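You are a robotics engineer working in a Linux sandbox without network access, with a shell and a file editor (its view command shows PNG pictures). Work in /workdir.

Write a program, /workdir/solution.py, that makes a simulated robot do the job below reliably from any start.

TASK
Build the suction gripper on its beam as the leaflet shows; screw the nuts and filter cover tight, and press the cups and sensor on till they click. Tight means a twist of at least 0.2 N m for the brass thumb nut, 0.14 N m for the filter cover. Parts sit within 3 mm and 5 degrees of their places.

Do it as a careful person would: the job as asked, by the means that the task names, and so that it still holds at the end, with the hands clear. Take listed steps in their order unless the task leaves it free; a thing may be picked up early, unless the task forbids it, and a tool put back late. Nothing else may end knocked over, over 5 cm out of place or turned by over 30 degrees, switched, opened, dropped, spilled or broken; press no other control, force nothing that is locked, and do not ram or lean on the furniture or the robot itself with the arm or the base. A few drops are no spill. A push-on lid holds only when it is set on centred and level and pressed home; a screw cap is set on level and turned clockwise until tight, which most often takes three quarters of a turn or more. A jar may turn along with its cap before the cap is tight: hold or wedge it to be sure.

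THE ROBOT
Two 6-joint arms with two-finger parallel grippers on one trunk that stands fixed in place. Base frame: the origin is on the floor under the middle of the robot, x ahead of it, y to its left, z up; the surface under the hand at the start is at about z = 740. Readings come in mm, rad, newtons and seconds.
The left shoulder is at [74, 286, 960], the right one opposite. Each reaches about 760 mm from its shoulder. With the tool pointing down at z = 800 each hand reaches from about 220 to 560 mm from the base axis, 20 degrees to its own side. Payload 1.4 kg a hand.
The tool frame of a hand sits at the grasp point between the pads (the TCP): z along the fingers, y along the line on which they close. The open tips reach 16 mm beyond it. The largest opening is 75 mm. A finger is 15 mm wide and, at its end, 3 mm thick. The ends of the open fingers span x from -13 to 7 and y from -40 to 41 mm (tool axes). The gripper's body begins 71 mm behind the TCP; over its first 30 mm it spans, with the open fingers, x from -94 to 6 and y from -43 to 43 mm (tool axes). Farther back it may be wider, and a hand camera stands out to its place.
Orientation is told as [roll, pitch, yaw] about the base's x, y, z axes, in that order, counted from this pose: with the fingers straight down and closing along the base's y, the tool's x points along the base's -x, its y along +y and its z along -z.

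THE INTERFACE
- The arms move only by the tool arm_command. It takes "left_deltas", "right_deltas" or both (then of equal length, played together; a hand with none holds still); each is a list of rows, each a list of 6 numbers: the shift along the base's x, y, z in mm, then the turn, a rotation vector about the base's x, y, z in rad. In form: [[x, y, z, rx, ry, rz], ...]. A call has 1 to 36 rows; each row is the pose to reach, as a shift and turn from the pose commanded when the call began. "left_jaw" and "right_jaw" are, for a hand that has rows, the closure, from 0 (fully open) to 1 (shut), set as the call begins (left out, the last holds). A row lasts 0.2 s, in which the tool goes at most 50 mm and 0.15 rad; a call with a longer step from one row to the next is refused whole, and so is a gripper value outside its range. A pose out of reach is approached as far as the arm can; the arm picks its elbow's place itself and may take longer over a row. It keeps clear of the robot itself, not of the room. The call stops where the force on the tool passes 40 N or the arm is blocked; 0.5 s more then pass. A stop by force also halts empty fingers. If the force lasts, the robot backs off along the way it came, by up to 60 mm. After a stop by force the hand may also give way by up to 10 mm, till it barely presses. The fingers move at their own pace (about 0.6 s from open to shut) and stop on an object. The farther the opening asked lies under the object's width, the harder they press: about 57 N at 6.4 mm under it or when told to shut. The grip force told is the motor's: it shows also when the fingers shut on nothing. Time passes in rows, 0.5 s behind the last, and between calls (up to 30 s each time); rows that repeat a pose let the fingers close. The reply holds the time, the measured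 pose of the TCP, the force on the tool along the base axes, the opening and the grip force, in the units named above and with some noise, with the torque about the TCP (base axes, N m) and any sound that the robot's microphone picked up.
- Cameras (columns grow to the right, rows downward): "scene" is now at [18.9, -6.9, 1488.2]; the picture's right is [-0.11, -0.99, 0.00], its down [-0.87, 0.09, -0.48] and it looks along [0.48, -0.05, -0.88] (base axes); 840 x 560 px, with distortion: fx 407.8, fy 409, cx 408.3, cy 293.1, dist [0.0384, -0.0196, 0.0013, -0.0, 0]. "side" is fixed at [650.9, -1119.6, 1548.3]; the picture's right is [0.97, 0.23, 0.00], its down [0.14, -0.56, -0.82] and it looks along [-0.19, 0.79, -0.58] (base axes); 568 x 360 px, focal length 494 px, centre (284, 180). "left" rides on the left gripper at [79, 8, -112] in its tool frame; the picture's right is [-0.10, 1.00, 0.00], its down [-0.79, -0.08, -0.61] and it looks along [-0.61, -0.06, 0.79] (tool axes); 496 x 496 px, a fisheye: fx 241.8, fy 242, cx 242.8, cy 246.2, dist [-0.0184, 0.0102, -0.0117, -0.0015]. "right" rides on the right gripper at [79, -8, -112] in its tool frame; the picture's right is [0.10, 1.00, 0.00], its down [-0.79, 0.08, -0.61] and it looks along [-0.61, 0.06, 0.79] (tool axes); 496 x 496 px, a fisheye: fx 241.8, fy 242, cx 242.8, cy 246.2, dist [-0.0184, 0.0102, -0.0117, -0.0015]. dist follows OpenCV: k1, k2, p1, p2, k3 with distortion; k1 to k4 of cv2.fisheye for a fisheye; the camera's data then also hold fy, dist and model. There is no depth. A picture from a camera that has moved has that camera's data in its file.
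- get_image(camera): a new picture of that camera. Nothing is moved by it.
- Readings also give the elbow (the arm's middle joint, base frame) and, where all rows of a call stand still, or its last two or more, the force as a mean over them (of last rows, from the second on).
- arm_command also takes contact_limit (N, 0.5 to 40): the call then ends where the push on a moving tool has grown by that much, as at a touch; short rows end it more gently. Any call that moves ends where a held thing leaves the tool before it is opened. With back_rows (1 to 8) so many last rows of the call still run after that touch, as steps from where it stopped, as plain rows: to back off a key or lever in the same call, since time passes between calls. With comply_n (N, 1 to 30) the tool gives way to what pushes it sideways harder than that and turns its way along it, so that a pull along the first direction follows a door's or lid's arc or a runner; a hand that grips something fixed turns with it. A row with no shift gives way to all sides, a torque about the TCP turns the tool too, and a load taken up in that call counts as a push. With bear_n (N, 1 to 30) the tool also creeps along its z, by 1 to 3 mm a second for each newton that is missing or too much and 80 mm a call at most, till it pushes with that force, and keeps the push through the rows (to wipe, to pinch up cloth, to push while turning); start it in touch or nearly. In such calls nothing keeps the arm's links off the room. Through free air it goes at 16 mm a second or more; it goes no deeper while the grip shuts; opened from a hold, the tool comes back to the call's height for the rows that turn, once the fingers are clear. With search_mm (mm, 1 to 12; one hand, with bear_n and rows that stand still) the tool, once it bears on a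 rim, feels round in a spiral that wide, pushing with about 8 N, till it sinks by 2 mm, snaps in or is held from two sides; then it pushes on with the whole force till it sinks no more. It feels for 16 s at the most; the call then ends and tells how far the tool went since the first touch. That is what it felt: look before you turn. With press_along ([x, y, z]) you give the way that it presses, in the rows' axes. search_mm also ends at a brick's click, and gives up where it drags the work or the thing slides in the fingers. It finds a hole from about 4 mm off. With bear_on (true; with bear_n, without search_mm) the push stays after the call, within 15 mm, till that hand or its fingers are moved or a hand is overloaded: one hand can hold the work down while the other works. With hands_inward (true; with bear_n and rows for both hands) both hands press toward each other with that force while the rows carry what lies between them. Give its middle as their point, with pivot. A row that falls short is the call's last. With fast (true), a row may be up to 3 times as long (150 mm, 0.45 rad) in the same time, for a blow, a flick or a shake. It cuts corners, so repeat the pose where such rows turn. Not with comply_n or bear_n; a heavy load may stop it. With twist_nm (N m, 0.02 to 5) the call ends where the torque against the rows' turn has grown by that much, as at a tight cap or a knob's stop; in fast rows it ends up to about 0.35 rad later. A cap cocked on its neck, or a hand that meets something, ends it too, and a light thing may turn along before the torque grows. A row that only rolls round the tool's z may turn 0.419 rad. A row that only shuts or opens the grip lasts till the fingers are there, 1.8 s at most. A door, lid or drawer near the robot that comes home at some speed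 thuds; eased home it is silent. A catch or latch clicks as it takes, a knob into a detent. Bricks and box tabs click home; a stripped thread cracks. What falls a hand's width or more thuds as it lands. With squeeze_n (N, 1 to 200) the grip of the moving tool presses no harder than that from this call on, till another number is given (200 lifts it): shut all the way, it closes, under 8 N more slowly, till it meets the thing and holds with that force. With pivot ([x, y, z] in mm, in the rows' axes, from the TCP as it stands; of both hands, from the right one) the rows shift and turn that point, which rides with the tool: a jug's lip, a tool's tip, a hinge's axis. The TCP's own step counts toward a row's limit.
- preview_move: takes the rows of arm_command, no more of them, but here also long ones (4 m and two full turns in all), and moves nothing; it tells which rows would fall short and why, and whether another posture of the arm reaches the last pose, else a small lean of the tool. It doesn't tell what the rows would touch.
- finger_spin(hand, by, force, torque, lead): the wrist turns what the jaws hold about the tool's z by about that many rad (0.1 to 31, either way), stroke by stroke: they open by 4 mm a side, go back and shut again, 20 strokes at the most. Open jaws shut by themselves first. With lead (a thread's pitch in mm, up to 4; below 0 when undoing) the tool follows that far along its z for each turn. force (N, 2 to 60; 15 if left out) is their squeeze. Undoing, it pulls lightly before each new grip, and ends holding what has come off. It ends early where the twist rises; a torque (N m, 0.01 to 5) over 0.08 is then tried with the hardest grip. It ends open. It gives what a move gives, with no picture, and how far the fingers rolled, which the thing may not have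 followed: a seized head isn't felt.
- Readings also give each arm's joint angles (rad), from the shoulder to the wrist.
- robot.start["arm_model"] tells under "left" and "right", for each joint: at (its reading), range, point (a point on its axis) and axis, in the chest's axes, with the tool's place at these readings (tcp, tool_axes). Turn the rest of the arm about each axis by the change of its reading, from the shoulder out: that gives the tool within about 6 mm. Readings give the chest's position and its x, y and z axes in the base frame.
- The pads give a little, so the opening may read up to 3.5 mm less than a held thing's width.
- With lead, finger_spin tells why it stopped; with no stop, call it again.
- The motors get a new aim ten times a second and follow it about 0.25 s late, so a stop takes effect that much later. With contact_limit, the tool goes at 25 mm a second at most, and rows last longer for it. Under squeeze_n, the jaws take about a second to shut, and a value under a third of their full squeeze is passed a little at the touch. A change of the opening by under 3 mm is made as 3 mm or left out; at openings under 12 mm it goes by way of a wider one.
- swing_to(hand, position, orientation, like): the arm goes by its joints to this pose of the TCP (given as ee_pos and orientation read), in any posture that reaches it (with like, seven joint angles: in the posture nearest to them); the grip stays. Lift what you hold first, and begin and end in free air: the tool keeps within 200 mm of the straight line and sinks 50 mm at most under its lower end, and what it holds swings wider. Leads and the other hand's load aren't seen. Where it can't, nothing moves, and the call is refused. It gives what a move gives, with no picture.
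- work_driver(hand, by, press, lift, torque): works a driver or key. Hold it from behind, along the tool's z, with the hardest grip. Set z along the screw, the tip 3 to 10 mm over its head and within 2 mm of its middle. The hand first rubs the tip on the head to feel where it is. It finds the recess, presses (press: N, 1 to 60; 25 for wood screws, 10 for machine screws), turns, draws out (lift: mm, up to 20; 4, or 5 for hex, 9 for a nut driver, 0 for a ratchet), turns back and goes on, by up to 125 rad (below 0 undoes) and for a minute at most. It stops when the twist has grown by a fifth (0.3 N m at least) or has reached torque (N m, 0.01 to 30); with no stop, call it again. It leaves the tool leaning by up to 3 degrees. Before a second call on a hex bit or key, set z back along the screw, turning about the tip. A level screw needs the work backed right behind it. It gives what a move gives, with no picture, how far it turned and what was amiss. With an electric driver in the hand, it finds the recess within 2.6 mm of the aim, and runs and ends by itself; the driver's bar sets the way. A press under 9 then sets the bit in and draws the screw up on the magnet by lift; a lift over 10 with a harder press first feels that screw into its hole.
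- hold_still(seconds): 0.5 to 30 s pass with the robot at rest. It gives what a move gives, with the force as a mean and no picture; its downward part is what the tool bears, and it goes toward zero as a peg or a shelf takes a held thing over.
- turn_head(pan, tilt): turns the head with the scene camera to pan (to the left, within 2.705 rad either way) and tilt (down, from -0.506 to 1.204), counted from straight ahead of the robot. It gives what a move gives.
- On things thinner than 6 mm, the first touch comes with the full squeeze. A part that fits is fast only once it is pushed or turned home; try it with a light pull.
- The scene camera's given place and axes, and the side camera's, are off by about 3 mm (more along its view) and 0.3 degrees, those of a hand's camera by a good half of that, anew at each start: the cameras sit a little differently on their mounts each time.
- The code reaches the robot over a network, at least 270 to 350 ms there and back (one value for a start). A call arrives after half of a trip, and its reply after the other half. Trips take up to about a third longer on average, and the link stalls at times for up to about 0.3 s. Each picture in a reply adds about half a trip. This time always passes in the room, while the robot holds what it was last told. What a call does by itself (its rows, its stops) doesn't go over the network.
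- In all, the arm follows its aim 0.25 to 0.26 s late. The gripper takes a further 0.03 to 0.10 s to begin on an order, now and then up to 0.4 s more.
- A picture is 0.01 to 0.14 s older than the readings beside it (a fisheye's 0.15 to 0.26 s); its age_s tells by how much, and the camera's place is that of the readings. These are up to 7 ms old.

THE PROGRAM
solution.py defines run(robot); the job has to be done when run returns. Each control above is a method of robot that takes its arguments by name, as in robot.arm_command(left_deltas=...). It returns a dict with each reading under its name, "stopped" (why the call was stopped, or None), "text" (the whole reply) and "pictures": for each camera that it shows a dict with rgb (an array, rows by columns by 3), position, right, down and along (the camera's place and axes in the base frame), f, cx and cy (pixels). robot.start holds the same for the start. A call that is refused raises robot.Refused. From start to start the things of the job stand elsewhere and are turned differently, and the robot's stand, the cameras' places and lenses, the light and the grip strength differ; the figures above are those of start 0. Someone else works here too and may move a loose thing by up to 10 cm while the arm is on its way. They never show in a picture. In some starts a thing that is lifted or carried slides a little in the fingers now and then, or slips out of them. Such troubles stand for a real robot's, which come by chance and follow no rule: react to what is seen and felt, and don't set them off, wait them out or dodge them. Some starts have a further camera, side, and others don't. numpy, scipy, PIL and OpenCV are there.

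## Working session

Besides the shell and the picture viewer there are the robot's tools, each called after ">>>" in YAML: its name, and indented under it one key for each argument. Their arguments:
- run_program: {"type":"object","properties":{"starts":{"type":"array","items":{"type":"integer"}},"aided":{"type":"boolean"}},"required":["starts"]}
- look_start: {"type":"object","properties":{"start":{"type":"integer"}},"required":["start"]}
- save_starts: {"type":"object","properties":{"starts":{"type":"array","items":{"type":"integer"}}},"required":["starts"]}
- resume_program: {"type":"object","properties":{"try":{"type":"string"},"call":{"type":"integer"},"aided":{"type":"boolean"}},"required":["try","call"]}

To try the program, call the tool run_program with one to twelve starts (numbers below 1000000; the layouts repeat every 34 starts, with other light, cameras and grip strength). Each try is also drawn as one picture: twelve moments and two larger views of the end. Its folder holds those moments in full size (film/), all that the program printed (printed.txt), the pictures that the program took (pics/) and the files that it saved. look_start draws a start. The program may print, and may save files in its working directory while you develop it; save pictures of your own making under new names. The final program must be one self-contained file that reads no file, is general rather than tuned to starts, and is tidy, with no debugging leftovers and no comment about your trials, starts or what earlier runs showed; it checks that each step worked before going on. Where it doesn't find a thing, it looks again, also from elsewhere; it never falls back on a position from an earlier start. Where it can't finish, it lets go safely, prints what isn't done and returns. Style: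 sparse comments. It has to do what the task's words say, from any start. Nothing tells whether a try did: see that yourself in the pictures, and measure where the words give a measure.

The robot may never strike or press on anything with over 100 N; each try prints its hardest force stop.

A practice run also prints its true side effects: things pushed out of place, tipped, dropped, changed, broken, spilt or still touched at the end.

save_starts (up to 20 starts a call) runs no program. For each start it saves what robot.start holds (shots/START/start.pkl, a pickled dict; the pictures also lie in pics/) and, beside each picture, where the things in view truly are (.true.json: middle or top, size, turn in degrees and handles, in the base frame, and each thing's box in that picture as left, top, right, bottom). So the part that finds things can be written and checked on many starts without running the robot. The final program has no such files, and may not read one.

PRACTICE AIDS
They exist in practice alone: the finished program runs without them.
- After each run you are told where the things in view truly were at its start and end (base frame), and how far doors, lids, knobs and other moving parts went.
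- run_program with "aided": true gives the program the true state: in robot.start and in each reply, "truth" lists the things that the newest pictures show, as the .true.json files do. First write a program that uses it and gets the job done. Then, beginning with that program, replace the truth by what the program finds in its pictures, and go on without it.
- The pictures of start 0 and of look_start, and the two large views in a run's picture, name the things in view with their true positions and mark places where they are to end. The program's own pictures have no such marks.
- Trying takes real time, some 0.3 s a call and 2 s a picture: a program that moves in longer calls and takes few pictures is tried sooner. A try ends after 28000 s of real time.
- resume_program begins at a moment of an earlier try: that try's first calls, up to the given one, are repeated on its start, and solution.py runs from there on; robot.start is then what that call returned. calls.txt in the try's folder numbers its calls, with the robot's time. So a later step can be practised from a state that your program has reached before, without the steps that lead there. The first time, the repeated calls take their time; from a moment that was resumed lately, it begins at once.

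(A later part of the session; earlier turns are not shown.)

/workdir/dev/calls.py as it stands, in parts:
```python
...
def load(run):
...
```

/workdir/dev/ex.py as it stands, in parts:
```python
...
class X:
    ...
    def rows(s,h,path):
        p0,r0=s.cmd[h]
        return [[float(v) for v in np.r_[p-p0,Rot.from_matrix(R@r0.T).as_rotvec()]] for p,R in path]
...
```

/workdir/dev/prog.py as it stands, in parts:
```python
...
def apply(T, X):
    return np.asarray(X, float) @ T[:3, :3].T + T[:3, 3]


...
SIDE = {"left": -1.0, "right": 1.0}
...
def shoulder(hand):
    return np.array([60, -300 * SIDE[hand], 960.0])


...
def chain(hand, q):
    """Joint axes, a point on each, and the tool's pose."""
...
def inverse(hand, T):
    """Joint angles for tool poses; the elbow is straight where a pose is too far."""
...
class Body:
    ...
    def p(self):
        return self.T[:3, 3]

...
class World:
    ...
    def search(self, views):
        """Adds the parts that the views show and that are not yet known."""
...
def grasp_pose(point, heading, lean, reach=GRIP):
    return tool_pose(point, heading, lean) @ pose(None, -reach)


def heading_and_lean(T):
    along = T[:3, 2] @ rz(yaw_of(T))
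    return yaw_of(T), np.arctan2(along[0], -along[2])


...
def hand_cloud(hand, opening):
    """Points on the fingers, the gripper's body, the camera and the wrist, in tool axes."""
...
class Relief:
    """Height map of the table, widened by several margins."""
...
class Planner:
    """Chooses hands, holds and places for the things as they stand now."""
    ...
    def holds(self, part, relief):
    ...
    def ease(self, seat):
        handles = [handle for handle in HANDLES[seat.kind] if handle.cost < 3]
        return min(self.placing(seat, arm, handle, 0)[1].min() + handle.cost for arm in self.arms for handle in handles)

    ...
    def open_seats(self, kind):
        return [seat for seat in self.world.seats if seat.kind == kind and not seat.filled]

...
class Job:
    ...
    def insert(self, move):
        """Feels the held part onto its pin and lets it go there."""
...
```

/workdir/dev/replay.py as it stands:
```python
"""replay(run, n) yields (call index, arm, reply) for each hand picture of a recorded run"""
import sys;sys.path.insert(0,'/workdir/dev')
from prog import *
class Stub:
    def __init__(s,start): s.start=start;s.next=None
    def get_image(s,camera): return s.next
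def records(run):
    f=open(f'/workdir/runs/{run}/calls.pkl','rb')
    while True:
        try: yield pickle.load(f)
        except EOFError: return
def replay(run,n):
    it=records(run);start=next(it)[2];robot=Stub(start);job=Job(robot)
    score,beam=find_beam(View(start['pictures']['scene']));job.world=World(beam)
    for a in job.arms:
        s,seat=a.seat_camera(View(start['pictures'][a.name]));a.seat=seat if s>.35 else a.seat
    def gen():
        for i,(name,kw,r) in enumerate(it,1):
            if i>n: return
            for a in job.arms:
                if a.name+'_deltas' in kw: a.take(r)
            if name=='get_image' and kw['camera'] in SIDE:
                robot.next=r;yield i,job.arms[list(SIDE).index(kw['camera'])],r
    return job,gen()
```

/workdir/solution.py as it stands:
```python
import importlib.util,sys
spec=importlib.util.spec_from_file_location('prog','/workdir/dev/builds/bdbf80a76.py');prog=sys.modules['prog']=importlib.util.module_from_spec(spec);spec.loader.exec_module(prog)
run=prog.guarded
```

```bash
cd /workdir; python3 build.py; cat > tmp/m1.py <<'E'
import sys,re,pickle;sys.path.insert(0,'dev');from prog import *
m=pickle.load(open('runs/035_start3/map.pkl','rb'))
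from collections import Counter
C=Counter();rows=[]
for a,Ts,t in m:
    g=re.search(r'\(row (\d+): ([^;]*);',t)
    C[g.group(2) if g else t[:30]]+=1
    k=int(g.group(1))-1 if g else len(Ts)
    why=g.group(2) if g else None
    if g and 'body' not in why: 
        if 'other' in why: print(a,Ts[k][:3,3],np.degrees(heading_and_lean(Ts[k])))
        k2=k;rows.append((a,Ts[k-1] if k else None,None));continue
    rows.append((a,Ts[k-1] if k else None,Ts[k] if k<len(Ts) else None))
print(C)
pickle.dump(rows,open('tmp/m1.pkl','wb'))
out=[]
for a,G,B in rows:
    if B is None or G is None: continue
    cl=apply(B,hand_cloud(a,75));q=inverse(a,B);ax,p,T=chain(a,q)
    i=cl[:,0].argmin()
    out.append(np.r_[SIDE[a],B[:3,3],np.degrees(heading_and_lean(B)),cl[i],p[3],p[5]])
out=np.array(out);np.set_printoptions(precision=0,linewidth=200,threshold=99999)
print(out[np.argsort(out[:,6])][::6])
E
python3 tmp/m1.py
```

```text
Counter({"the arm would meet the robot's body": 333, 'every row is in reach': 105, 'joint 4 at its end (1 is at the shoulder)': 17, 'joint 6 at its end (1 is at the shoulder)': 7, "the arm can't take that pose from this posture": 1})
[[  -1.  176.  358.  880.   -3.   39.   20.  365.  911.   88.  338. 1105.  106.  362. 1037.]
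 [   1.  182. -366.  790.    0.    5.   69. -365.  903.  206. -364. 1033.  212. -366.  959.]
 [  -1.  182.  383.  765.    5.    0.   79.  372.  887.  225.  387. 1006.  225.  387.  932.]
 [  -1.  176.  368.  830.   10.   -5.   84.  373.  960.  239.  381. 1066.  233.  379.  992.]
 [   1.  188.  -77.  790.   18.    1.   88. -108.  911.  227.  -65. 1031.  227.  -64.  957.]
 [  -1.  176.  376.  880.   66.   36.   93.  319. 1045.  122.  314. 1109.  151.  320. 1041.]
 [   1.  194. -313.  765.  -17.   -3.   98. -306.  892.  248. -329. 1003.  244. -328.  929.]
 [  -1.  194.  332.  790.   26.   -4.  103.  311.  919.  249.  359. 1026.  244.  357.  953.]
 [  -1.  194.  141.  880.  -53.   25.  106.  256.  947.  155.  190. 1116.  176.  166. 1049.]
 [  -1.  194.  252.  830.   39.   -4.  109.  211.  959.  240.  286. 1067.  236.  286.  993.]
 [   1.  194. -191.  830.  -39.   -6.  113. -153.  962.  245. -228. 1065.  241. -230.  991.]
 [   1.  260. -328.  880.   -4.   23.  118. -315.  951.  205. -321. 1118.  234. -326. 1050.]
 [   1.  188. -390.  830.  -32.  -16.  124. -375.  975.  280. -448. 1049.  263. -437.  978.]
 [  -1.  284.   41.  752. -167.  -22.  127.   23.  887.  182.   23.  964.  184.   18.  891.]
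 [  -1.  200.  120.  830. -148.   30.  132.  145.  938.  247.  136. 1069.  238.  144.  996.]
 [  -1.  182.  180.  830.   21.  -24.  136.  186.  983.  306.  211. 1033.  284.  219.  963.]
 [  -1.  170.  189.  765.  -28.  -34.  138.  161.  756.  317.  103.  939.  285.  128.  878.]
 [  -1.  176.   23.  830.    4.  -27.  141.   18.  986.  305.   15. 1029.  291.   31.  958.]
 [  -1.  290.  388.  765.  -21.   36.  144.  440.  804.  207.  394.  993.  232.  409.  925.]
 [   1.  248. -277.  765.   56.   42.  147. -334.  920.  186. -337.  990.  205. -342.  918.]
 [  -1.  182.  151.  765.  -35.  -27.  148.  127.  754.  299.   63.  960.  276.   86.  894.]
 [  -1.  266.  -56.  765.   34.   14.  149. -109.  860.  270.  -55. 1011.  269.  -54.  937.]
 [  -1.  218.  -86.  790. -118.   34.  151.  -93.  901.  232.  -13. 1022.  244.  -36.  952.]
 [  -1.  188.   11.  790.   33.  -29.  152.   14.  945.  293.   70.  988.  287.   76.  915.]
 [  -1.  206.  409.  830.   77.  -20.  153.  431.  890.  243.  523. 1041.  229.  505.  971.]
 [  -1.  248.  358.  752.   62.   41.  155.  293.  908.  188.  292.  976.  213.  290.  906.]
 [  -1.  266.  342.  830.  122.  -22.  155.  420.  978.  215.  432. 1042.  212.  429.  968.]
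 [  -1.  272.  324.  765.  -29.   16.  156.  387.  855.  253.  324. 1009.  269.  326.  937.]
 [   1.  314. -347.  790.   -5.   42.  156. -357.  814.  188. -330.  998.  236. -341.  943.]
 [  -1.  314.  363.  765.   -8.   44.  157.  384.  782.  188.  356.  973.  231.  375.  915.]
 [  -1.  308.  126.  765.   13.   32.  157.  113.  815.  240.  131.  999.  258.  114.  929.]
 [  -1.  248.   88.  765.   57.   17.  157.  -11.  852.  248.   77. 1011.  244.   82.  937.]
 [  -1.  218.   11.  752.  -65.    7.  158.    7.  821.  224.   -3.  996.  228.  -10.  922.]
 [   1.  242. -125.  752.  -59.   13.  158.  -30.  848.  247. -128.  998.  245. -130.  924.]
 [   1.  284. -193.  790.  -41.   30.  158. -112.  845.  242. -169. 1029.  250. -163.  956.]
 [  -1.  194.   -2.  830.   37.  -31.  159.   21.  820.  298.   69. 1023.  293.   73.  949.]
 [  -1.  224.   85.  752.  -69.   17.  159.   97.  816.  208.  109.  995.  221.   92.  924.]
 [  -1.  260.    8.  765. -168.    2.  160.   45.  839.  222.   -0. 1007.  222.    0.  933.]
 [   1.  308. -191.  790.   22.   42.  160. -248.  811.  189. -241.  997.  234. -220.  943.]
 [   1.  236. -373.  752.  100.  -23.  161. -271.  781.  219. -268.  961.  218. -269.  887.]
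 [  -1.  242.  306.  765. -104.  -17.  161.  213.  806.  226.  215.  985.  221.  218.  911.]
 [   1.  218.  -10.  765.   80.   -8.  162.   -3.  825.  234.   67.  996.  229.   57.  923.]
 [   1.  236. -205.  790. -100.  -17.  162. -303.  831.  216. -295. 1010.  221. -294.  936.]
 [  -1.  260.  -33.  765. -163.    6.  163.   -4.  846.  236.  -42. 1009.  236.  -41.  935.]
 [  -1.  218.  355.  830.  -86.  -34.  163.  329.  886.  247.  218. 1015.  227.  227.  944.]
 [   1.  224. -180.  752.   84.   24.  163. -214.  812.  205. -216.  993.  221. -207.  922.]
 [   1.  230.   29.  765.   82.   43.  164.  -69.  917.  193.  -92.  973.  219.  -52.  917.]
 [  -1.  218.   44.  752.  -82.  -24.  164.   22.  811.  246.  -90.  953.  234.  -64.  886.]
 [  -1.  224.  -47.  752.  -84.   19.  164.  -17.  815.  213.  -14.  994.  223.  -34.  924.]
 [   1.  248. -217.  830.  105.  -23.  165. -105.  975.  233. -101. 1037.  221. -114.  965.]
 [  -1.  224.  391.  790.  -85.   12.  165.  413.  857.  230.  385. 1036.  225.  382.  962.]
 [   1.  242.  -34.  752.  150.   24.  166.  -55.  855.  270.  -45.  995.  266.  -49.  922.]
 [   1.  236. -334.  752.  -99.    2.  166. -414.  827.  230. -370.  994.  230. -370.  920.]
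 [   1.  230. -161.  752.  113.   39.  167. -157.  865.  258. -225.  983.  257. -225.  909.]
 [  -1.  230.  227.  752. -102.   35.  167.  204.  863.  248.  284.  988.  242.  284.  914.]]
```

```bash
cd /workdir; cat > tmp/m2.py <<'E'
import sys,re,pickle;sys.path.insert(0,'dev');from prog import *
rows=pickle.load(open('tmp/m1.pkl','rb'))
np.set_printoptions(precision=0,linewidth=200,threshold=99999)
G=np.vstack([apply(g,hand_cloud(a,75)) for a,g,b in rows if g is not None])
# free space seen: min x per (|y|,z) cell
ys=np.arange(0,520,40);zs=np.arange(740,1120,30)
print('   ',ys)
for z in zs[::-1]:
    print(z,np.array([G[(abs(abs(G[:,1])-y-20)<20)&(abs(G[:,2]-z-15)<15),0].min(initial=999) for y in ys]).astype(int))
B=np.array([apply(b,hand_cloud(a,75))[:,0].min() for a,g,b in rows if b is not None]);print(np.sort(B)[-30:])
E
python3 tmp/m2.py; cat > tmp/p2.py <<'E'
import sys,pickle;sys.path.insert(0,'dev');import prog;from prog import *
sys.modules['prog']=prog
j,n=pickle.load(open('runs/'+sys.argv[1],'rb'))
for p in j.world.loose+j.world.seats: p.shape=SHAPES[p.kind]
P=Planner(j.world,j.arms);s=P.open_seats('sensor')[0];print(s.p,P.ease(s))
p=[p for p in j.world.loose if p.kind=='sensor'][0];print(p.T)
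for h in P.holds(p,Relief(j.world,p)): print(h.arm.name,h.handle,np.degrees(h.headings),h.costs.round(1))
E
python3 tmp/p2.py 035_start11/ck/173.pkl
```

```text
    [  0  40  80 120 160 200 240 280 320 360 400 440 480]
1100 [158 151 152 144 161 149 151 141 159 150 125 165 999]
1070 [119 116 112  79  79  89 110 110  85  94  91 111 133]
1040 [113 110  95  66  66  75 109  89  55  57  74  83 135]
1010 [ 84  91  79  67  67  80 106  82  59  61  74  82 141]
980 [ 68  52  55  50  53  77  98  97  81  83  85  76 152]
950 [ 60  48  43  51  27 106 110 110  91  68 102  38  84]
920 [ 64  83  75  67  18  66  99 106  56  29  83  35  70]
890 [ 67  67  67  76  51  56 104 100  60  25  97  77  69]
860 [ 83  80  85 109 107  99 104 106  93  85 114 129 138]
830 [ 97 159 155 158 160 157 160 149 151 159 140 139 167]
800 [157 158 159 162 164 161 159 162 162 148 147  94 103]
770 [159 155 156 150 158 160 158 160 158 149 150  92  97]
740 [157 160 159 143 144 153 159 161 160 165 145 165 999]
[165. 165. 165. 166. 166. 166. 166. 166. 166. 166. 166. 166. 166. 166. 166. 167. 167. 167. 167. 167. 167. 167. 167. 167. 167. 167. 169. 169. 170. 171.]
[495.61 223.06 784.  ] 0.09957198227910617
[[  -0.      0.99   -0.11  643.24]
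 [   0.     -0.11   -0.99 -403.87]
 [  -1.     -0.     -0.    749.  ]
 [   0.      0.      0.      1.  ]]
```

```bash
cd /workdir; cat tmp/h1.py | head -50; echo ......; cat tmp/h4.py; grep -n "def fit" -A62 src/10_vision.py
```

```text
import sys,glob;sys.path.insert(0,'/workdir/dev')
from replay import *
import prog
sys.modules['prog']=prog
def cases(run):
    job,_=pickle.load(open(sorted(glob.glob(f'/workdir/runs/{run}/ck/*.pkl'))[0],'rb'));B=job.world.beam.T
    x0=round((B[0,3]-442.7)/50)*50+442.7;y0=27.6 if B[1,3]>0 else -22.4
    snaps={int(f.split('/')[-1][:4]):f for f in glob.glob(f'/workdir/runs/{run}/v/*_held.pkl')};op={};cup=0
    for i,(name,kw,r) in enumerate(records(run)):
        for h in SIDE:
            if h+'_opening' in r: op[h]=r[h+'_opening']
            if kw.get('squeeze_n')==200 and kw.get(h+'_jaw',1)<.9: cup=i
        if i in snaps:
            v,Ts,shapes,others=pickle.load(open(snaps[i],'rb'));v.image=v.image.astype(np.float32)
            if shapes[0].solids[0].paint!='red': continue
            b=Body(SHAPES['cup'],Ts[0])
            for t in r['truth']:
                c=apply(B,np.array(t['centre'])-[x0,y0,740])
                if 'cup' in t['name'] and norm(c-b.centre)<8 and t['tilt']<6: yield cup,i,v,b,others,c,op[kw['camera']]
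if __name__=='__main__':
    out={}
    for n in [0,12,4,5,7,9,13,1]:
        for cup,i,v,b,o,c,op in cases(f'035_start{n}'): out.setdefault((n,cup),[]).append((i,v,b,o,c,op))
    out={k:L[:10] for k,L in out.items()};pickle.dump(out,open('/workdir/tmp/held.pkl','wb'))
    for k,L in out.items():
        R=[]
        for i,v,b,o,c,op in L:
            ray=unit(b.centre-v.eye);f=v.fit([b],o,[5,5,5,.03,.03,1e-4],(4,3,3,2,2),b.centre);m=b.moved(f.D)
            R.append([(b.centre-c)@ray,(m.centre-c)@ray,f.score,op,np.degrees(np.arcsin(-ray[2])),(b.centre-c)@unit(np.cross(ray,UP))])
        R=np.array(R);print(k,len(R),'kalman',R[:,0].mean().round(1),'free',R[:,1].mean().round(1),R[:,1].std().round(1),'score,open,elev,side',R[:,2:].mean(0))
......
import sys,glob;sys.path.insert(0,'/workdir/dev')
import prog
from prog import *
D=pickle.load(open('/workdir/tmp/held.pkl','rb'))
for L in D.values():
    for x in L: x[1].lin=(np.maximum(x[1].image,0)/180)**2.2*180/2.2*1.4
m0=prog.match;CUR=[None]
def match(image,uv,n,g,reach):
    off,q=m0(image,uv,n,g,reach)
    s=np.arange(-3,3.05,.5);line=(uv+off[:,None]*n)[:,None]+s[None,:,None]*n[:,None];al=(n@[[0,-1],[1,0]])[:,None]
    c=sum(sample(CUR[0].lin,line+k*al) for k in(-1,0,1))/3
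    a,b=c[:,:2].mean(1),c[:,-2:].mean(1);w=b-a
    v=np.clip(np.einsum('nsc,nc->ns',c[:,2:-2]-a[:,None],w)/np.maximum((w*w).sum(1),1e-6)[:,None],0,1)
    e=.5*(.5-v).sum(1)
    return off+np.clip(e,-1,1),q
prog.match=match
def shape(d): return Shape(lathe("red",[(0,7.2+d[0]),(8.2,7.2+d[0]),(12.65,10.8),(16.4,7.45),(23+d[1],11.4+d[2])])+[spot("mouth",23+d[1],10.6+d[3])])
def errs(d,tilt=.03):
    S=shape(d);out=[]
    for k,L in D.items():
        R=[]
        for i,v,b,o,c,op in L[:6]:
            CUR[0]=v;b=Body(S,b.T);ray=unit(b.centre-v.eye);f=v.fit([b],o,[5,5,5,tilt,tilt,1e-4],(4,3,3,2,2),b.centre);m=b.moved(f.D)
            R.append([(m.centre-c)@ray,(m.centre-c)@np.cross(unit(np.cross(ray,UP)),ray),f.score,op,np.degrees(np.arcsin(-ray[2]))])
        out.append(np.r_[np.mean(R,0),np.std(R,0)[0]])
    return np.array(out)
E0=errs(np.zeros(4));print(np.c_[np.array(list(D)),E0].round(2))
J=[]
for k in range(4):
    E=errs(np.eye(4)[k]*.3);J.append((E[:,0]-E0[:,0])/.3);print(k,J[-1].round(1),(E[:,2]-E0[:,2]).mean().round(3))
A=np.c_[np.array(J).T,E0[:,3]-20.5,E0[:,4]-30,np.ones(len(E0))]
for cols in([0,1,2,3],[0,1,2,3,4],[4,5,6],[5,6]):
    B=A[:,cols];x=np.linalg.solve(B.T@B+np.diag([2. if c<4 else 1e-3 for c in cols]),-B.T@E0[:,0]);r=E0[:,0]+B@x;print(cols,x.round(2),r.std().round(2),r.round(1))
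363:    def fit(self, bodies, others, spread, reaches=(4, 3, 2, 2), centre=None, start=None, room=False):
364-        """Moves the bodies, or the room with them, till their edges lie on the picture's; spread is the prior on that twist."""
365-        centre = bodies[0].p if centre is None else centre
366-        spread = np.asarray(spread, float)
367-        prior = np.diag(spread**-2.0) if spread.ndim == 1 else np.linalg.inv(spread)
368-        x = np.zeros(6) if start is None else np.array(start, float)
369-        W, drawn = inv(self.C), None
370-        for reach in reaches:
371-            D = twist(x, centre)
372-            if drawn is None or abs(self.lens.project(apply(W @ D, P)) - drawn).max() > 2.5:
373-                view, now = (self.displaced(D), bodies) if room else (self, [b.moved(D) for b in bodies])
374-                P, G, gauges, weight = view.outline(now, others)
375-                if len(P) < 8:
376-                    return Fit(x, centre)
377-                drawn, slop = view.project(P), np.hypot(1, 0.45 * self.lens.f[0] / norm(P - view.eye, axis=1))
378-                if not room:
379-                    P, G = apply(inv(D), P), G @ D[:3, :3]
380-            uv, n = self.lens.across(W @ D, P, G)
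381-            offset, quality = match(self.image, uv, n, gauges, reach)
382-            steps = np.diag([1e-2] * 3 + [1e-4] * 3)
383-            J = np.stack([((self.lens.project(apply(W @ twist(x + e, centre), P)) - uv) * n).sum(1) / e.sum()
384-                          for e in steps], 1)
385-            scale, dx = np.maximum(0.3 * reach, 0.55 * slop), np.zeros(6)
386-            for _ in range(4):
387-                w = quality * weight / (1 + ((offset - J @ dx) / scale)**2)**2 / (1.6 * np.maximum(1, scale))**2
388-                info = (J.T * w) @ J
389-                dx = np.linalg.solve(info + prior, (J.T * w) @ offset - prior @ x)
390-            x = x + dx
391-        agree = quality * np.exp(-0.5 * ((offset - J @ dx) / (0.64 * slop))**2)
392-        return Fit(x, centre, info, float(weight @ agree / weight.sum()), float(weight.sum()))
393-
394-
395-def locate(views, body, others, spread, reaches):
396-    """Fits a body in one view after another. Returns the mean score."""
397-    doubt, noise = np.diag(np.square(spread)), np.diag(np.minimum(spread, [1.5, 1.5, 1.0, 0.015, 0.015, 0.015])**2)
398-    scores = []
399-    for view in views:
400-        S = doubt + noise
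401-        fit = view.fit([body], others, S, reaches, body.centre)
402-        W = np.linalg.inv(S)
403-        body.T = twist(doubt @ W @ fit.x, body.centre) @ body.T
404-        doubt = doubt - doubt @ (W - W @ np.linalg.solve(fit.info + W, W)) @ doubt
405-        scores.append((fit.score * fit.count, fit.count))
406-    return sum(s for s, _ in scores) / (sum(n for _, n in scores) + 5)
```

```bash
cd /workdir; grep -E "=====|closed|held|hover|TAP|pin |TROUBLE" runs/035_start0/log.txt | sed -n 14,110p | cut -c1-200
```

```text
 181  462.7   pin 0.84 34 [ 0.56 -0.45  0.69]
 183  465.5   held cup 0.79 95 [-0.02 -0.05  0.    0.05  0.03 -0.  ] 20.7
 183  465.5   pin 0.77 28 [0.21 0.95 0.21]
 189  473.5   held cup 0.45 95 [-0.07 -0.09  1.3   0.04 -0.01  0.  ] 20.7
 189  473.5   pin 0.8 29 [ 0.16 -0.11  0.22]
 189  473.5 hover [0. 0.] [ 0.36 -0.16] [ 1.66 -0.12 12.96] [ 2.47 -0.12] [([551.0, 23.0, 838.0], 4, 42.0, [826.0, 850.0])]
 191  475.9   held cup 0.66 92 [ 0.2   0.36 -0.2  -1.16 -0.66  0.05] 20.9
 191  475.9   pin 0.0 0 [0. 0. 0.]
 191  475.9 TAP [0. 0.] [ 0.36 -0.16] [-0.32 -0.07  5.14] [2.18 0.55] [([549.0, 24.0, 830.0], 2, 42.0, [818.0, 842.0])]
 192  477.4    ! stopped=stopped in row 1 (left hand): the held thing left the tool; the commanded pose is now the measured one stopped in row 1 (left hand)=the held thing left the tool; the commanded
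 200  487.9   held cup 0.71 89 [ 0.11  0.1   0.02 -0.82 -0.36  0.02] 20.1
 200  487.9   pin 0.8 28 [ 0.15 -0.33  0.22]
 206  496.2   held cup 0.8 84 [ 0.11  0.01  0.02 -0.51 -0.29  0.01] 20.1
 206  496.2   pin 0.65 11 [-0.03 -0.17 -0.01]
 212  504.4   held cup 0.79 85 [-0.01  0.02  0.01 -0.23  0.   -0.01] 20.1
 212  504.4   pin 0.64 27 [ 0.18 -0.03  0.16]
 212  504.4 hover [ 0.86 -0.27] [ 1.35 -0.53] [ 2.16 -0.51 11.12] [-0.71  1.28] [([550.0, 22.0, 835.0], 3, 40.0, [823.0, 847.0])]
 214  506.7   held cup 0.78 85 [ 0.05 -0.02  0.01 -0.13  0.04 -0.01] 20.1
 214  506.7   pin 0.68 14 [-0.22  0.1  -0.3 ]
 214  506.7 TAP [ 0.86 -0.27] [ 1.35 -0.53] [ 2.75 -0.8   8.36] [-0.54  1.44] [([550.0, 22.0, 833.0], 3, 40.0, [821.0, 845.0])]
 223  519.4   held cup 0.75 85 [ 0.11 -0.03 -0.02 -0.15 -0.11 -0.  ] 20.1
 223  519.4   pin 0.81 18 [-0.   -0.38 -0.  ]
 229  527.6   held cup 0.77 84 [ 0.1  -0.02 -0.07 -0.22 -0.19 -0.01] 20.1
 229  527.6   pin 0.54 12 [ 0.06 -0.24  0.08]
 234  534.0   held cup 0.75 85 [ 0.05 -0.01 -0.09 -0.09  0.02 -0.01] 20.1
 234  534.0   pin 0.76 29 [ 0.1  -0.26  0.16]
 234  534.0 hover [ 1.19 -0.31] [ 1.45 -0.3 ] [ 2.72 -0.27 12.66] [-0.64  0.02] [([550.0, 22.0, 838.0], 1, 40.0, [827.0, 850.0])]
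 236  536.3   held cup 0.81 78 [-0.    0.    0.   -0.04  0.04 -0.  ] 20.1
 236  536.3   pin 0.0 0 [0. 0. 0.]
 236  536.3 TAP [ 1.19 -0.31] [ 1.45 -0.3 ] [ 0.77 -0.    1.93] [ 0.43 -0.08] [([549.0, 24.0, 827.0], 0, 40.0, [815.0, 838.0])]
 244  547.6   held cup 0.77 85 [ 0.1  -0.    0.01 -0.16 -0.11 -0.01] 20.1
 244  547.6   pin 0.83 17 [ 0.05 -0.29  0.06]
 250  555.4   held cup 0.76 84 [ 0.04 -0.05 -0.08 -0.05  0.03 -0.  ] 20.1
 250  555.4   pin 0.82 34 [ 0.62 -0.09  0.76]
 252  557.5   held cup 0.77 85 [ 0.03  0.02  0.02 -0.07 -0.02 -0.  ] 20.1
 252  557.5   pin 0.65 28 [ 0.23 -0.13  0.26]
 252  557.5 hover [ 0.98 -0.66] [ 1.75 -0.7 ] [ 2.83 -0.69 12.07] [0.7  0.27] [([551.0, 21.0, 837.0], 1, 41.0, [825.0, 848.0])]
 254  559.7   held cup 0.73 84 [ 0.08 -0.02 -0.03 -0.09 -0.05 -0.01] 20.1
 254  559.7   pin 0.57 15 [ 0.06 -0.13  0.09]
 254  559.7 TAP [ 0.98 -0.66] [ 1.75 -0.7 ] [ 2.83 -0.74  7.32] [0.95 0.31] [([550.0, 22.0, 833.0], 1, 41.0, [821.0, 844.0])]
 262  571.3   held cup 0.79 84 [ 0.05 -0.   -0.03 -0.04  0.01 -0.  ] 20.1
 262  571.3   pin 0.76 24 [ 0.25 -0.19  0.26]
 268  579.5   held cup 0.8 86 [ 0.05 -0.04 -0.04 -0.04 -0.02 -0.  ] 20.1
 268  579.5   pin 0.7 28 [-0.12 -0.2  -0.11]
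 274  587.6   held cup 0.79 86 [ 0.01 -0.   -0.01 -0.04 -0.01 -0.  ] 20.1
 274  587.6   pin 0.63 26 [ 0.03 -0.09 -0.02]
 274  587.6 hover [0.4  0.07] [ 2.21 -0.09] [ 2.92 -0.08 10.83] [0.26 0.15] [([550.0, 22.0, 835.0], 0, 42.0, [824.0, 847.0])]
 276  589.9   held cup 0.76 86 [ 0.07  0.    0.03 -0.13 -0.15 -0.01] 20.1
 276  589.9   pin 0.68 16 [-0.03  0.36 -0.05]
 276  589.9 TAP [0.4  0.07] [ 2.21 -0.09] [ 4.15 -0.38  7.38] [0.21 0.1 ] [([551.0, 22.0, 833.0], 1, 42.0, [821.0, 844.0])]
 284  601.6   held cup 0.81 88 [ 0.03 -0.04 -0.03  0.01  0.04  0.  ] 20.1
 284  601.6   pin 0.93 34 [ 0.55 -0.    0.67]
 290  609.8   held cup 0.76 86 [ 0.04 -0.   -0.07 -0.01  0.01 -0.  ] 20.1
 290  609.8   pin 0.84 29 [ 0.49 -0.22  0.6 ]
 296  617.8   held cup 0.78 86 [-0.01 -0.01  0.01 -0.01  0.02 -0.  ] 20.1
 296  617.8   pin 0.64 24 [0.16 0.01 0.15]
 296  617.8 hover [0.06 0.34] [ 1.62 -0.04] [ 2.35 -0.03 10.6 ] [ 0.42 -0.2 ] [([550.0, 23.0, 835.0], 1, 40.0, [824.0, 847.0])]
 298  620.0   held cup 0.78 79 [-0.02 -0.01 -0.05  0.08  0.13  0.01] 20.1
 298  620.0   pin 0.0 0 [0. 0. 0.]
 298  620.0 TAP [0.06 0.34] [ 1.62 -0.04] [ 0.65 -0.1   2.67] [ 1.36 -0.19] [([549.0, 23.0, 827.0], 2, 40.0, [816.0, 839.0])]
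 306  631.0   held cup 0.82 85 [ 0.01 -0.05  0.02 -0.01  0.03  0.  ] 20.1
 306  631.0   pin 0.87 34 [ 0.61 -0.38  0.68]
 310  637.2   held cup 0.75 86 [ 0.04  0.01  0.02 -0.07 -0.1  -0.01] 20.1
 310  637.2   pin 0.74 12 [ 0.05 -0.42  0.09]
 313  640.7   held cup 0.79 85 [ 0.03 -0.01  0.01 -0.04 -0.07 -0.  ] 20.1
 313  640.7   pin 0.9 18 [ 0.19 -0.46  0.28]
 313  640.7 hover [-1.39 -0.21] [-1.1   0.07] [-0.44  0.08 10.47] [-0.11  0.01] [([548.0, 24.0, 836.0], 1, 41.0, [824.0, 847.0])]
 315  643.0   held cup 0.79 84 [ 0.02  0.01 -0.03  0.02  0.05  0.  ] 20.1
 315  643.0   pin 0.79 8 [-0.17 -0.2  -0.19]
 315  643.0 TAP [-1.39 -0.21] [-1.1   0.07] [-0.73 -0.2   7.87] [ 0.2  -0.07] [([547.0, 24.0, 833.0], 1, 41.0, [822.0, 845.0])]
 323  654.2   held cup 0.78 88 [ 0.02 -0.   -0.03 -0.02 -0.02 -0.  ] 20.1
 323  654.2   pin 0.76 28 [ 0.16 -0.38  0.23]
 329  662.3   held cup 0.78 90 [ 0.03  0.01 -0.   -0.03 -0.02 -0.  ] 20.1
 329  662.3   pin 0.8 28 [ 0.14 -0.37  0.21]
 335  670.6   held cup 0.78 89 [ 0.01 -0.02 -0.01  0.   -0.01 -0.  ] 20.1
 335  670.6   pin 0.69 29 [ 0.29 -0.33  0.35]
 335  670.6 hover [-2.34 -0.52] [-0.77 -0.52] [ 0.82 -0.5  13.89] [0.56 0.41] [([548.0, 23.0, 839.0], 1, 42.0, [828.0, 851.0])]
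 337  672.9   held cup 0.79 86 [ 0.02 -0.01 -0.06  0.03  0.05  0.  ] 20.1
 337  672.9   pin 0.74 10 [-0.14 -0.35 -0.14]
 337  672.9 TAP [-2.34 -0.52] [-0.77 -0.52] [ 0.49 -0.48  7.81] [1.22 0.43] [([548.0, 23.0, 833.0], 2, 42.0, [822.0, 845.0])]
 345  684.9   held cup 0.77 89 [ 0.02 -0.01 -0.01 -0.08 -0.19 -0.01] 20.1
 345  684.9   pin 0.76 17 [-0.1  -0.11 -0.13]
 351  692.9   held cup 0.78 87 [ 0.03 -0.01 -0.01 -0.06 -0.16 -0.01] 20.1
 351  692.9   pin 0.78 12 [ 0.02 -0.28  0.04]
 357  700.8   held cup 0.77 88 [ 0.02 -0.   -0.04 -0.   -0.05  0.  ] 20.1
 357  700.8   pin 0.73 24 [ 0.24 -0.15  0.26]
 357  700.8 hover [-0.43 -0.13] [-0.71 -0.54] [ 0.4  -0.53 12.11] [-0.48  0.01] [([548.0, 23.0, 837.0], 1, 41.0, [826.0, 849.0])]
 359  703.1   held cup 0.76 86 [ 0.01 -0.02  0.02  0.02 -0.05  0.  ] 20.1
 359  703.1   pin 0.78 9 [-0.25  0.01 -0.31]
 359  703.1 TAP [-0.43 -0.13] [-0.71 -0.54] [ 1.32 -0.42  6.65] [-0.18 -0.07] [([548.0, 24.0, 832.0], 1, 41.0, [821.0, 844.0])]
 367  714.2   held cup 0.77 90 [ 0.01  0.02  0.01 -0.03 -0.1  -0.  ] 20.1
 367  714.2   pin 0.72 24 [ 0.02 -0.25  0.01]
 372  720.8   held cup 0.78 90 [-0.01 -0.02 -0.01  0.03  0.    0.  ] 20.1
 372  720.8   pin 0.78 28 [ 0.05 -0.34  0.04]
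 378  728.9   held cup 0.76 90 [-0.01 -0.01  0.02  0.01 -0.06  0.  ] 20.1
 378  728.9   pin 0.62 26 [ 0.14 -0.14  0.1 ]
 378  728.9 hover [0. 0.] [ 1.74 -0.06] [ 2.74 -0.05 11.64] [ 0.51 -0.09] [([550.0, 23.0, 836.0], 2, 41.0, [825.0, 848.0])]
```

```bash
cd /workdir; for n in 0 12 4 9 13 1 3 2; do echo "== $n"; grep -E " press |above|touch|pressed|force |heard" runs/035_start$n/log.txt | awk '/  force/{last=$0;next} /heard/{h=$0; sub(/.*heard=/,"",h); print "      heard " substr(h,1,40); next} /pressed/{print last} {print}' | cut -c1-150; done; cat dev/x/x3.py; tail -22 runs/037_start4/log.txt | cut -c1-220
```

```text
== 0
 494  899.8 press cup left [-30.  30.]
 498  906.8 above [-1.15 -0.36 27.71] 2.31
 499  908.5 touch [-2.27 -0.39 22.76]
      heard snap stopped in row 3 (left hand)=the ar
 503  914.9   force 21 [0, 0] [ 1.3   1.87 -6.56] [ 0.2   0.35 16.26]
 507  920.9 pressed True 0.93 [([548.0, 24.0, 825.0], 0, 39.0, [814.0, 837.0])]
 666 1135.1 press cup left [-37.5  20. ]
 670 1142.3 above [-1.88  0.01 27.69] 2.97
 671 1144.0 touch [-2.48 -0.69 25.42]
 684 1163.8   force 30 [0, 0] [ -3.57  -3.35 -10.69] [-0.35 -0.23 23.87]
 688 1169.8 pressed False 3.23 [([437.0, 24.0, 827.0], 0, 99.0, [815.0, 838.0])]
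 696 1189.2 press cup left [-37.5  20. ]
 706 1206.7 above [-3.49 -0.09 28.24] 3.78
 707 1208.3 touch [-4.18 -0.12 25.7 ]
      heard snap
 711 1214.7   force 21 [0, 0] [-11.46  -0.91 -22.45] [ 1.87 -0.53 13.24]
 715 1220.4 pressed True 2.0 [([437.0, 24.0, 825.0], 0, 106.0, [814.0, 837.0])]
== 12
 376  784.5 press cup left [-15.  20.]
 386  800.8 above [-3.1   0.01 26.48] 1.26
 387  802.4 touch [-3.96  0.03 23.42]
      heard snap
 392  809.8   force 24 [0, 0] [-1.14  0.03 -8.65] [ 1.26  0.56 16.14]
 396  815.9 pressed True 0.97 [([498.0, 166.0, 825.0], 0, -162.0, [814.0, 837.0])]
 599 1100.4 press cup left [-22.5  20. ]
 604 1109.2 above [-3.38  0.03 28.3 ] 3.84
 605 1110.9 touch [-4.47  0.03 25.35]
      heard snap
 611 1119.9   force 24 [-3, 0] [-11.13   0.    -9.42] [ 2.52 -1.45 16.75]
 615 1126.0 pressed True 2.17 [([387.0, 166.0, 825.0], 0, 159.0, [814.0, 837.0])]
== 4
 314  659.4 press cup right [22.5 35. ]
 324  675.3 above [-1.84  0.4  27.73] 2.16
 325  677.0 touch [-3.01  0.4  23.04]
 328  681.9   force 17 [0, 0] [ 1.86 -0.06 -3.53] [ 1.61 -0.84 11.2 ]
 332  687.9 pressed False 2.93 [([599.0, -70.0, 827.0], 0, 178.0, [815.0, 838.0])]
 340  704.2 press cup right [22.5 35. ]
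 346  715.7 above [-0.65  0.07 29.04] 3.41
 347  717.4 touch [-1.3   0.07 25.78]
 350  722.3   force 17 [0, 0] [-1.47 -0.74 -6.39] [-0.21 -0.52 11.91]
 354  728.3 pressed False 2.88 [([598.0, -70.0, 827.0], 0, 176.0, [815.0, 838.0])]
 362  744.6 press cup right [22.5 35. ]
 370  758.9 above [-0.9  -0.19 28.51] 3.2
 371  760.5 touch [-1.84 -0.19 25.98]
 374  765.5   force 17 [0, 0] [ 1.2   0.   -5.37] [ 0.53 -0.77 11.64]
 378  771.5 pressed False 2.42 [([598.0, -70.0, 827.0], 0, 174.0, [815.0, 838.0])]
 386  788.3 press cup right [22.5 35. ]
 393  801.0 above [-0.65  0.11 26.86] 2.98
 394  802.6 touch [-1.49  0.1  24.04]
 397  807.5   force 17 [0, 0] [ 3.05  0.38 -3.73] [ 2.56 -0.09 11.92]
 401  813.5 pressed False 2.28 [([598.0, -70.0, 827.0], 0, 173.0, [815.0, 838.0])]
 409  830.3 press cup right [22.5 35. ]
 415  841.3 above [-0.14 -0.59 28.44] 2.74
 416  843.0 touch [-0.92 -0.23 23.01]
 419  847.9   force 17 [0, 0] [ 2.47  0.02 -3.93] [ 3.56 -0.   12.68]
 423  854.0 pressed False 2.76 [([598.0, -69.0, 827.0], 0, 168.0, [815.0, 838.0])]
== 9
== 13
== 1
== 3
      heard snap
== 2
      heard snap

def build(self):
    seat=[s for s in self.world.fitted if not s.fast][0];arm=self.active;P=seat.home[:3,3];h=bearing(P-shoulder(arm.name));R=rz(h);lean=rad(40)
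    def above(x,z): return grasp_pose(P+R@[x,0,z],h,lean,TIP)
    def st(tag,r=None): note(tag,'tip',(apply(arm.tool,TIP)-P)@R,'F',arm.force@R,r and r['stopped'] and r['stopped'][:70])
    def pic():
        v=arm.picture();snap('p',v,[seat],self.world.around(seat))
        marks=self.world.marks;f=v.fit(marks,[],[2,2,2,.002,.08,.002],(8,6,4,3,2),self.world.beam.p+14*UP,room=True);note('   beam',f.score,deg(f.x))
    self.travel(arm,above(0,45));arm.grip(0,4,squeeze_n=10);self.look(arm)
    for x in(0,-5,5,-9,9,0):
        arm.glide(above(x,34),speed=40,free=False);arm.glide(above(x+1,28),speed=40);self.look(arm);arm.settle(above(x+1,28),(.6,.6,1.5,.03),TIP);st('== over')
        arm.send(arm.dip_commands(apply(arm.tool,TIP),7));st('touch');pic()
        arm.send(arm.dip_commands(apply(arm.tool,TIP),4));st('more')
        if x==0 and TAP[0].n>345: break
        arm.send(arm.dip_commands(apply(arm.tool,TIP),-6))
    rest,p=arm.rest_command(),apply(arm.tool,TIP)
    cmd=lambda F:arm.bearing_down([rest],p,F)[0]
    k=norm(gap(forward(arm.name,rest),forward(arm.name,cmd(10)))[:3])/10;note('k',k)
    F=8
    r=arm.send([cmd(F*u/4) for u in(1,2,3,4,4)]);st(F,r);pic()
    for _ in range(2):
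        F+=80/k;step=gap(arm.aim,forward(arm.name,cmd(F)));d=unit(step[:3]);note('step',step[:3]@R,norm(step[:3]),step[3:]@R)
        rows=[[0,0,0,*(step[3:]*min(u/12,1))] for u in range(1,19)]
        r=self.robot.arm_command(**{arm.name+'_deltas':rows},bear_n=30,press_along=d.tolist());arm.take(r);st(F,r)
        if r['stopped']: arm.reset_aim(4);break
        arm.aim=twist(np.r_[80*d,step[3:]],arm.aim[:3,3])@arm.aim;pic()
    if not r['stopped']:
        for u in(.6,.3,0): r=arm.send([cmd(F*u)]*3);st(('ease',u),r)
    self.rise(arm,20);st('up');arm.grip(50,3);seat.T=seat.home;note(self.measure(arm,seat),true_of(seat))
Job.build=build
 353  717.6    beam 0.66 [-0.12 -0.64 -1.26 -0.12  0.04  0.19]
 354  719.9 more tip [-8.74  0.04 23.38] F [-3.46 -0.68  0.7 ] None
 358  726.1 look right 0.7 [-0.17  0.27 -0.32  0.07  0.06 -0.12]
 364  735.5 == over tip [12.47 -0.12 28.22] F [ 0.25  0.33 -0.8 ] None
 365  737.2 touch tip [11.4 -0.1 21.6] F [-2.09  0.47  1.7 ] None
 366  737.2    beam 0.64 [-0.15 -0.49 -1.05 -0.04  0.2   0.04]
 367  739.5 more tip [12.   -0.1  22.51] F [-4.44  0.07  1.1 ] None
 371  745.8 look right 0.7 [ 0.63  0.03  0.4   0.01 -0.2   0.12]
 374  750.9 == over tip [ 0.89 -0.   27.77] F [-0.73  1.08 -1.2 ] None
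 375  752.5 touch tip [ 0.24  0.01 22.67] F [-3.05  0.02  1.9 ] None
 376  752.5    beam 0.65 [ 0.87  0.31  0.3   0.   -0.18 -0.05]
 377  754.7 more tip [ 0.16  0.02 22.63] F [-4.36  0.26  1.9 ] None
 377  754.7 k 8.39
 378  756.6 8 tip [-4.5   0.09 19.46] F [-0.18 -1.67  4.7 ] None
 379  756.6    beam 0.65 [-0.67  0.   -0.69 -0.    0.18 -0.03]
 379  756.6 step [-56.54   0.3  -51.46] 76.45 [ 0.    0.23 -0.  ]
 380  762.3    ! stopped=stopped in row 18 (right hand): the arm was blocked (hand on something outside); the commanded pose is now the measured one heard=snap stopped in row 18 (right hand)=the arm was blocked (hand on 
 380  762.3 17.53 tip [-0.02  0.02 16.96] F [ 3.56 -0.39 15.64] stopped in row 18 (right hand): the arm was blocked (hand on something
 381  764.5 up tip [-7.72  0.14 30.8 ] F [ 1.55 -0.45  0.  ] None
 383  766.0 look right 0.68 [-0.12 -0.46  0.31 -0.04  0.06 -0.07]
 383  766.0   measure cup 0.78 172 [-0.16  0.13  1.44  0.14 -1.21 -0.  ]
 383  766.0 1.44 [([598.0, -70.0, 825.0], 0, -175.0, [814.0, 837.0])]
```

```bash
cd /workdir; cat > tmp/r1.py <<'E'
import sys,glob,json;sys.path.insert(0,'dev');from prog import *
for lean in range(45,91,5):
    out=[]
    for z in (753,761,790):
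      for m in (.06,.12,.25):
        r=np.arange(600,800,1.);T=np.array([grasp_pose(np.array([60+x,-300,z]),0,rad(lean)) for x in r]);q=inverse('right',T)
        ok=(q[:,2]-Q_MIN[2]>m);out.append(r[ok].max())
    print(lean,out,q[ok][-1].round(2), apply(grasp_pose(np.array([0,0,13]),0,rad(lean)),hand_cloud('right',39))[:,2].min().round(1))
for n in range(34):
    seen={}
    for f in glob.glob(f'shots/{n}/pics/*.true.json'):
        d=json.load(open(f));d=d if isinstance(d,list) else d.get('things',d)
        for t in d:
            c=np.array(t['centre']);r=min(norm(c[:2]-shoulder(h)[:2]) for h in SIDE)
            if r>665 and not any(w in t['name'] for w in('leaflet','plate','tray')): seen[t['name'],tuple(c)]=round(r),t.get('tilt'),t.get('yaw')
    if seen: print(n,seen)
E
python3 tmp/r1.py
```

```text
45 [np.float64(679.0), np.float64(677.0), np.float64(673.0), np.float64(678.0), np.float64(677.0), np.float64(673.0), np.float64(677.0), np.float64(676.0), np.float64(672.0)] [ 0.    1.34  0.56  0.45  1.57 -0.  ] 3.1
50 [np.float64(696.0), np.float64(695.0), np.float64(691.0), np.float64(696.0), np.float64(695.0), np.float64(691.0), np.float64(696.0), np.float64(694.0), np.float64(690.0)] [ 0.    1.36  0.57  0.34  1.57 -0.  ] 3.3
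55 [np.float64(712.0), np.float64(710.0), np.float64(706.0), np.float64(712.0), np.float64(711.0), np.float64(707.0), np.float64(712.0), np.float64(711.0), np.float64(707.0)] [ 0.    1.39  0.56  0.22  1.57 -0.  ] 3.5
60 [np.float64(725.0), np.float64(724.0), np.float64(720.0), np.float64(726.0), np.float64(725.0), np.float64(721.0), np.float64(727.0), np.float64(726.0), np.float64(722.0)] [ 0.    1.43  0.56  0.1   1.57 -0.  ] -9.8
65 [np.float64(737.0), np.float64(736.0), np.float64(732.0), np.float64(738.0), np.float64(737.0), np.float64(733.0), np.float64(740.0), np.float64(739.0), np.float64(735.0)] [ 0.    1.46  0.56 -0.02  1.57 -0.  ] -24.0
70 [np.float64(747.0), np.float64(745.0), np.float64(741.0), np.float64(748.0), np.float64(747.0), np.float64(742.0), np.float64(751.0), np.float64(750.0), np.float64(746.0)] [ 0.    1.5   0.55 -0.14  1.57 -0.  ] -37.9
75 [np.float64(753.0), np.float64(752.0), np.float64(748.0), np.float64(755.0), np.float64(754.0), np.float64(750.0), np.float64(759.0), np.float64(758.0), np.float64(754.0)] [ 0.    1.54  0.56 -0.26  1.57 -0.  ] -51.4
80 [np.float64(757.0), np.float64(756.0), np.float64(752.0), np.float64(759.0), np.float64(758.0), np.float64(754.0), np.float64(765.0), np.float64(764.0), np.float64(760.0)] [ 0.    1.58  0.55 -0.39  1.57 -0.  ] -64.4
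85 [np.float64(759.0), np.float64(758.0), np.float64(753.0), np.float64(761.0), np.float64(760.0), np.float64(755.0), np.float64(768.0), np.float64(767.0), np.float64(762.0)] [ 0.    1.61  0.57 -0.53  1.57 -0.  ] -76.8
90 [np.float64(757.0), np.float64(756.0), np.float64(751.0), np.float64(760.0), np.float64(758.0), np.float64(754.0), np.float64(768.0), np.float64(767.0), np.float64(762.0)] [ 0.    1.66  0.57 -0.66  1.57 -0.  ] -88.5
1 {('red suction cup', (np.float64(722.0), np.float64(-211.0), np.float64(751.0))): (668, 0, 75.0), ('brass thumb nut', (np.float64(734.0), np.float64(343.0), np.float64(747.0))): (675, 0, -167.0)}
2 {('brass thumb nut', (np.float64(758.0), np.float64(222.0), np.float64(747.0))): (702, 0, 9.0)}
13 {('brass thumb nut', (np.float64(731.0), np.float64(254.0), np.float64(747.0))): (673, 0, -24.0)}
16 {('red suction cup', (np.float64(783.0), np.float64(-127.0), np.float64(751.0))): (743, 0, -153.0), ('red suction cup', (np.float64(782.0), np.float64(-178.0), np.float64(751.0))): (732, 0, 152.0)}
18 {('blue cross arm', (np.float64(792.0), np.float64(387.0), np.float64(763.0))): (737, 0, 166.0)}
23 {('red suction cup', (np.float64(689.0), np.float64(-46.0), np.float64(751.0))): (678, 0, 167.0), ('brass thumb nut', (np.float64(793.0), np.float64(272.0), np.float64(747.0))): (734, 0, -178.0)}
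28 {('brass thumb nut', (np.float64(668.0), np.float64(29.0), np.float64(747.0))): (666, 0, -63.0)}
```

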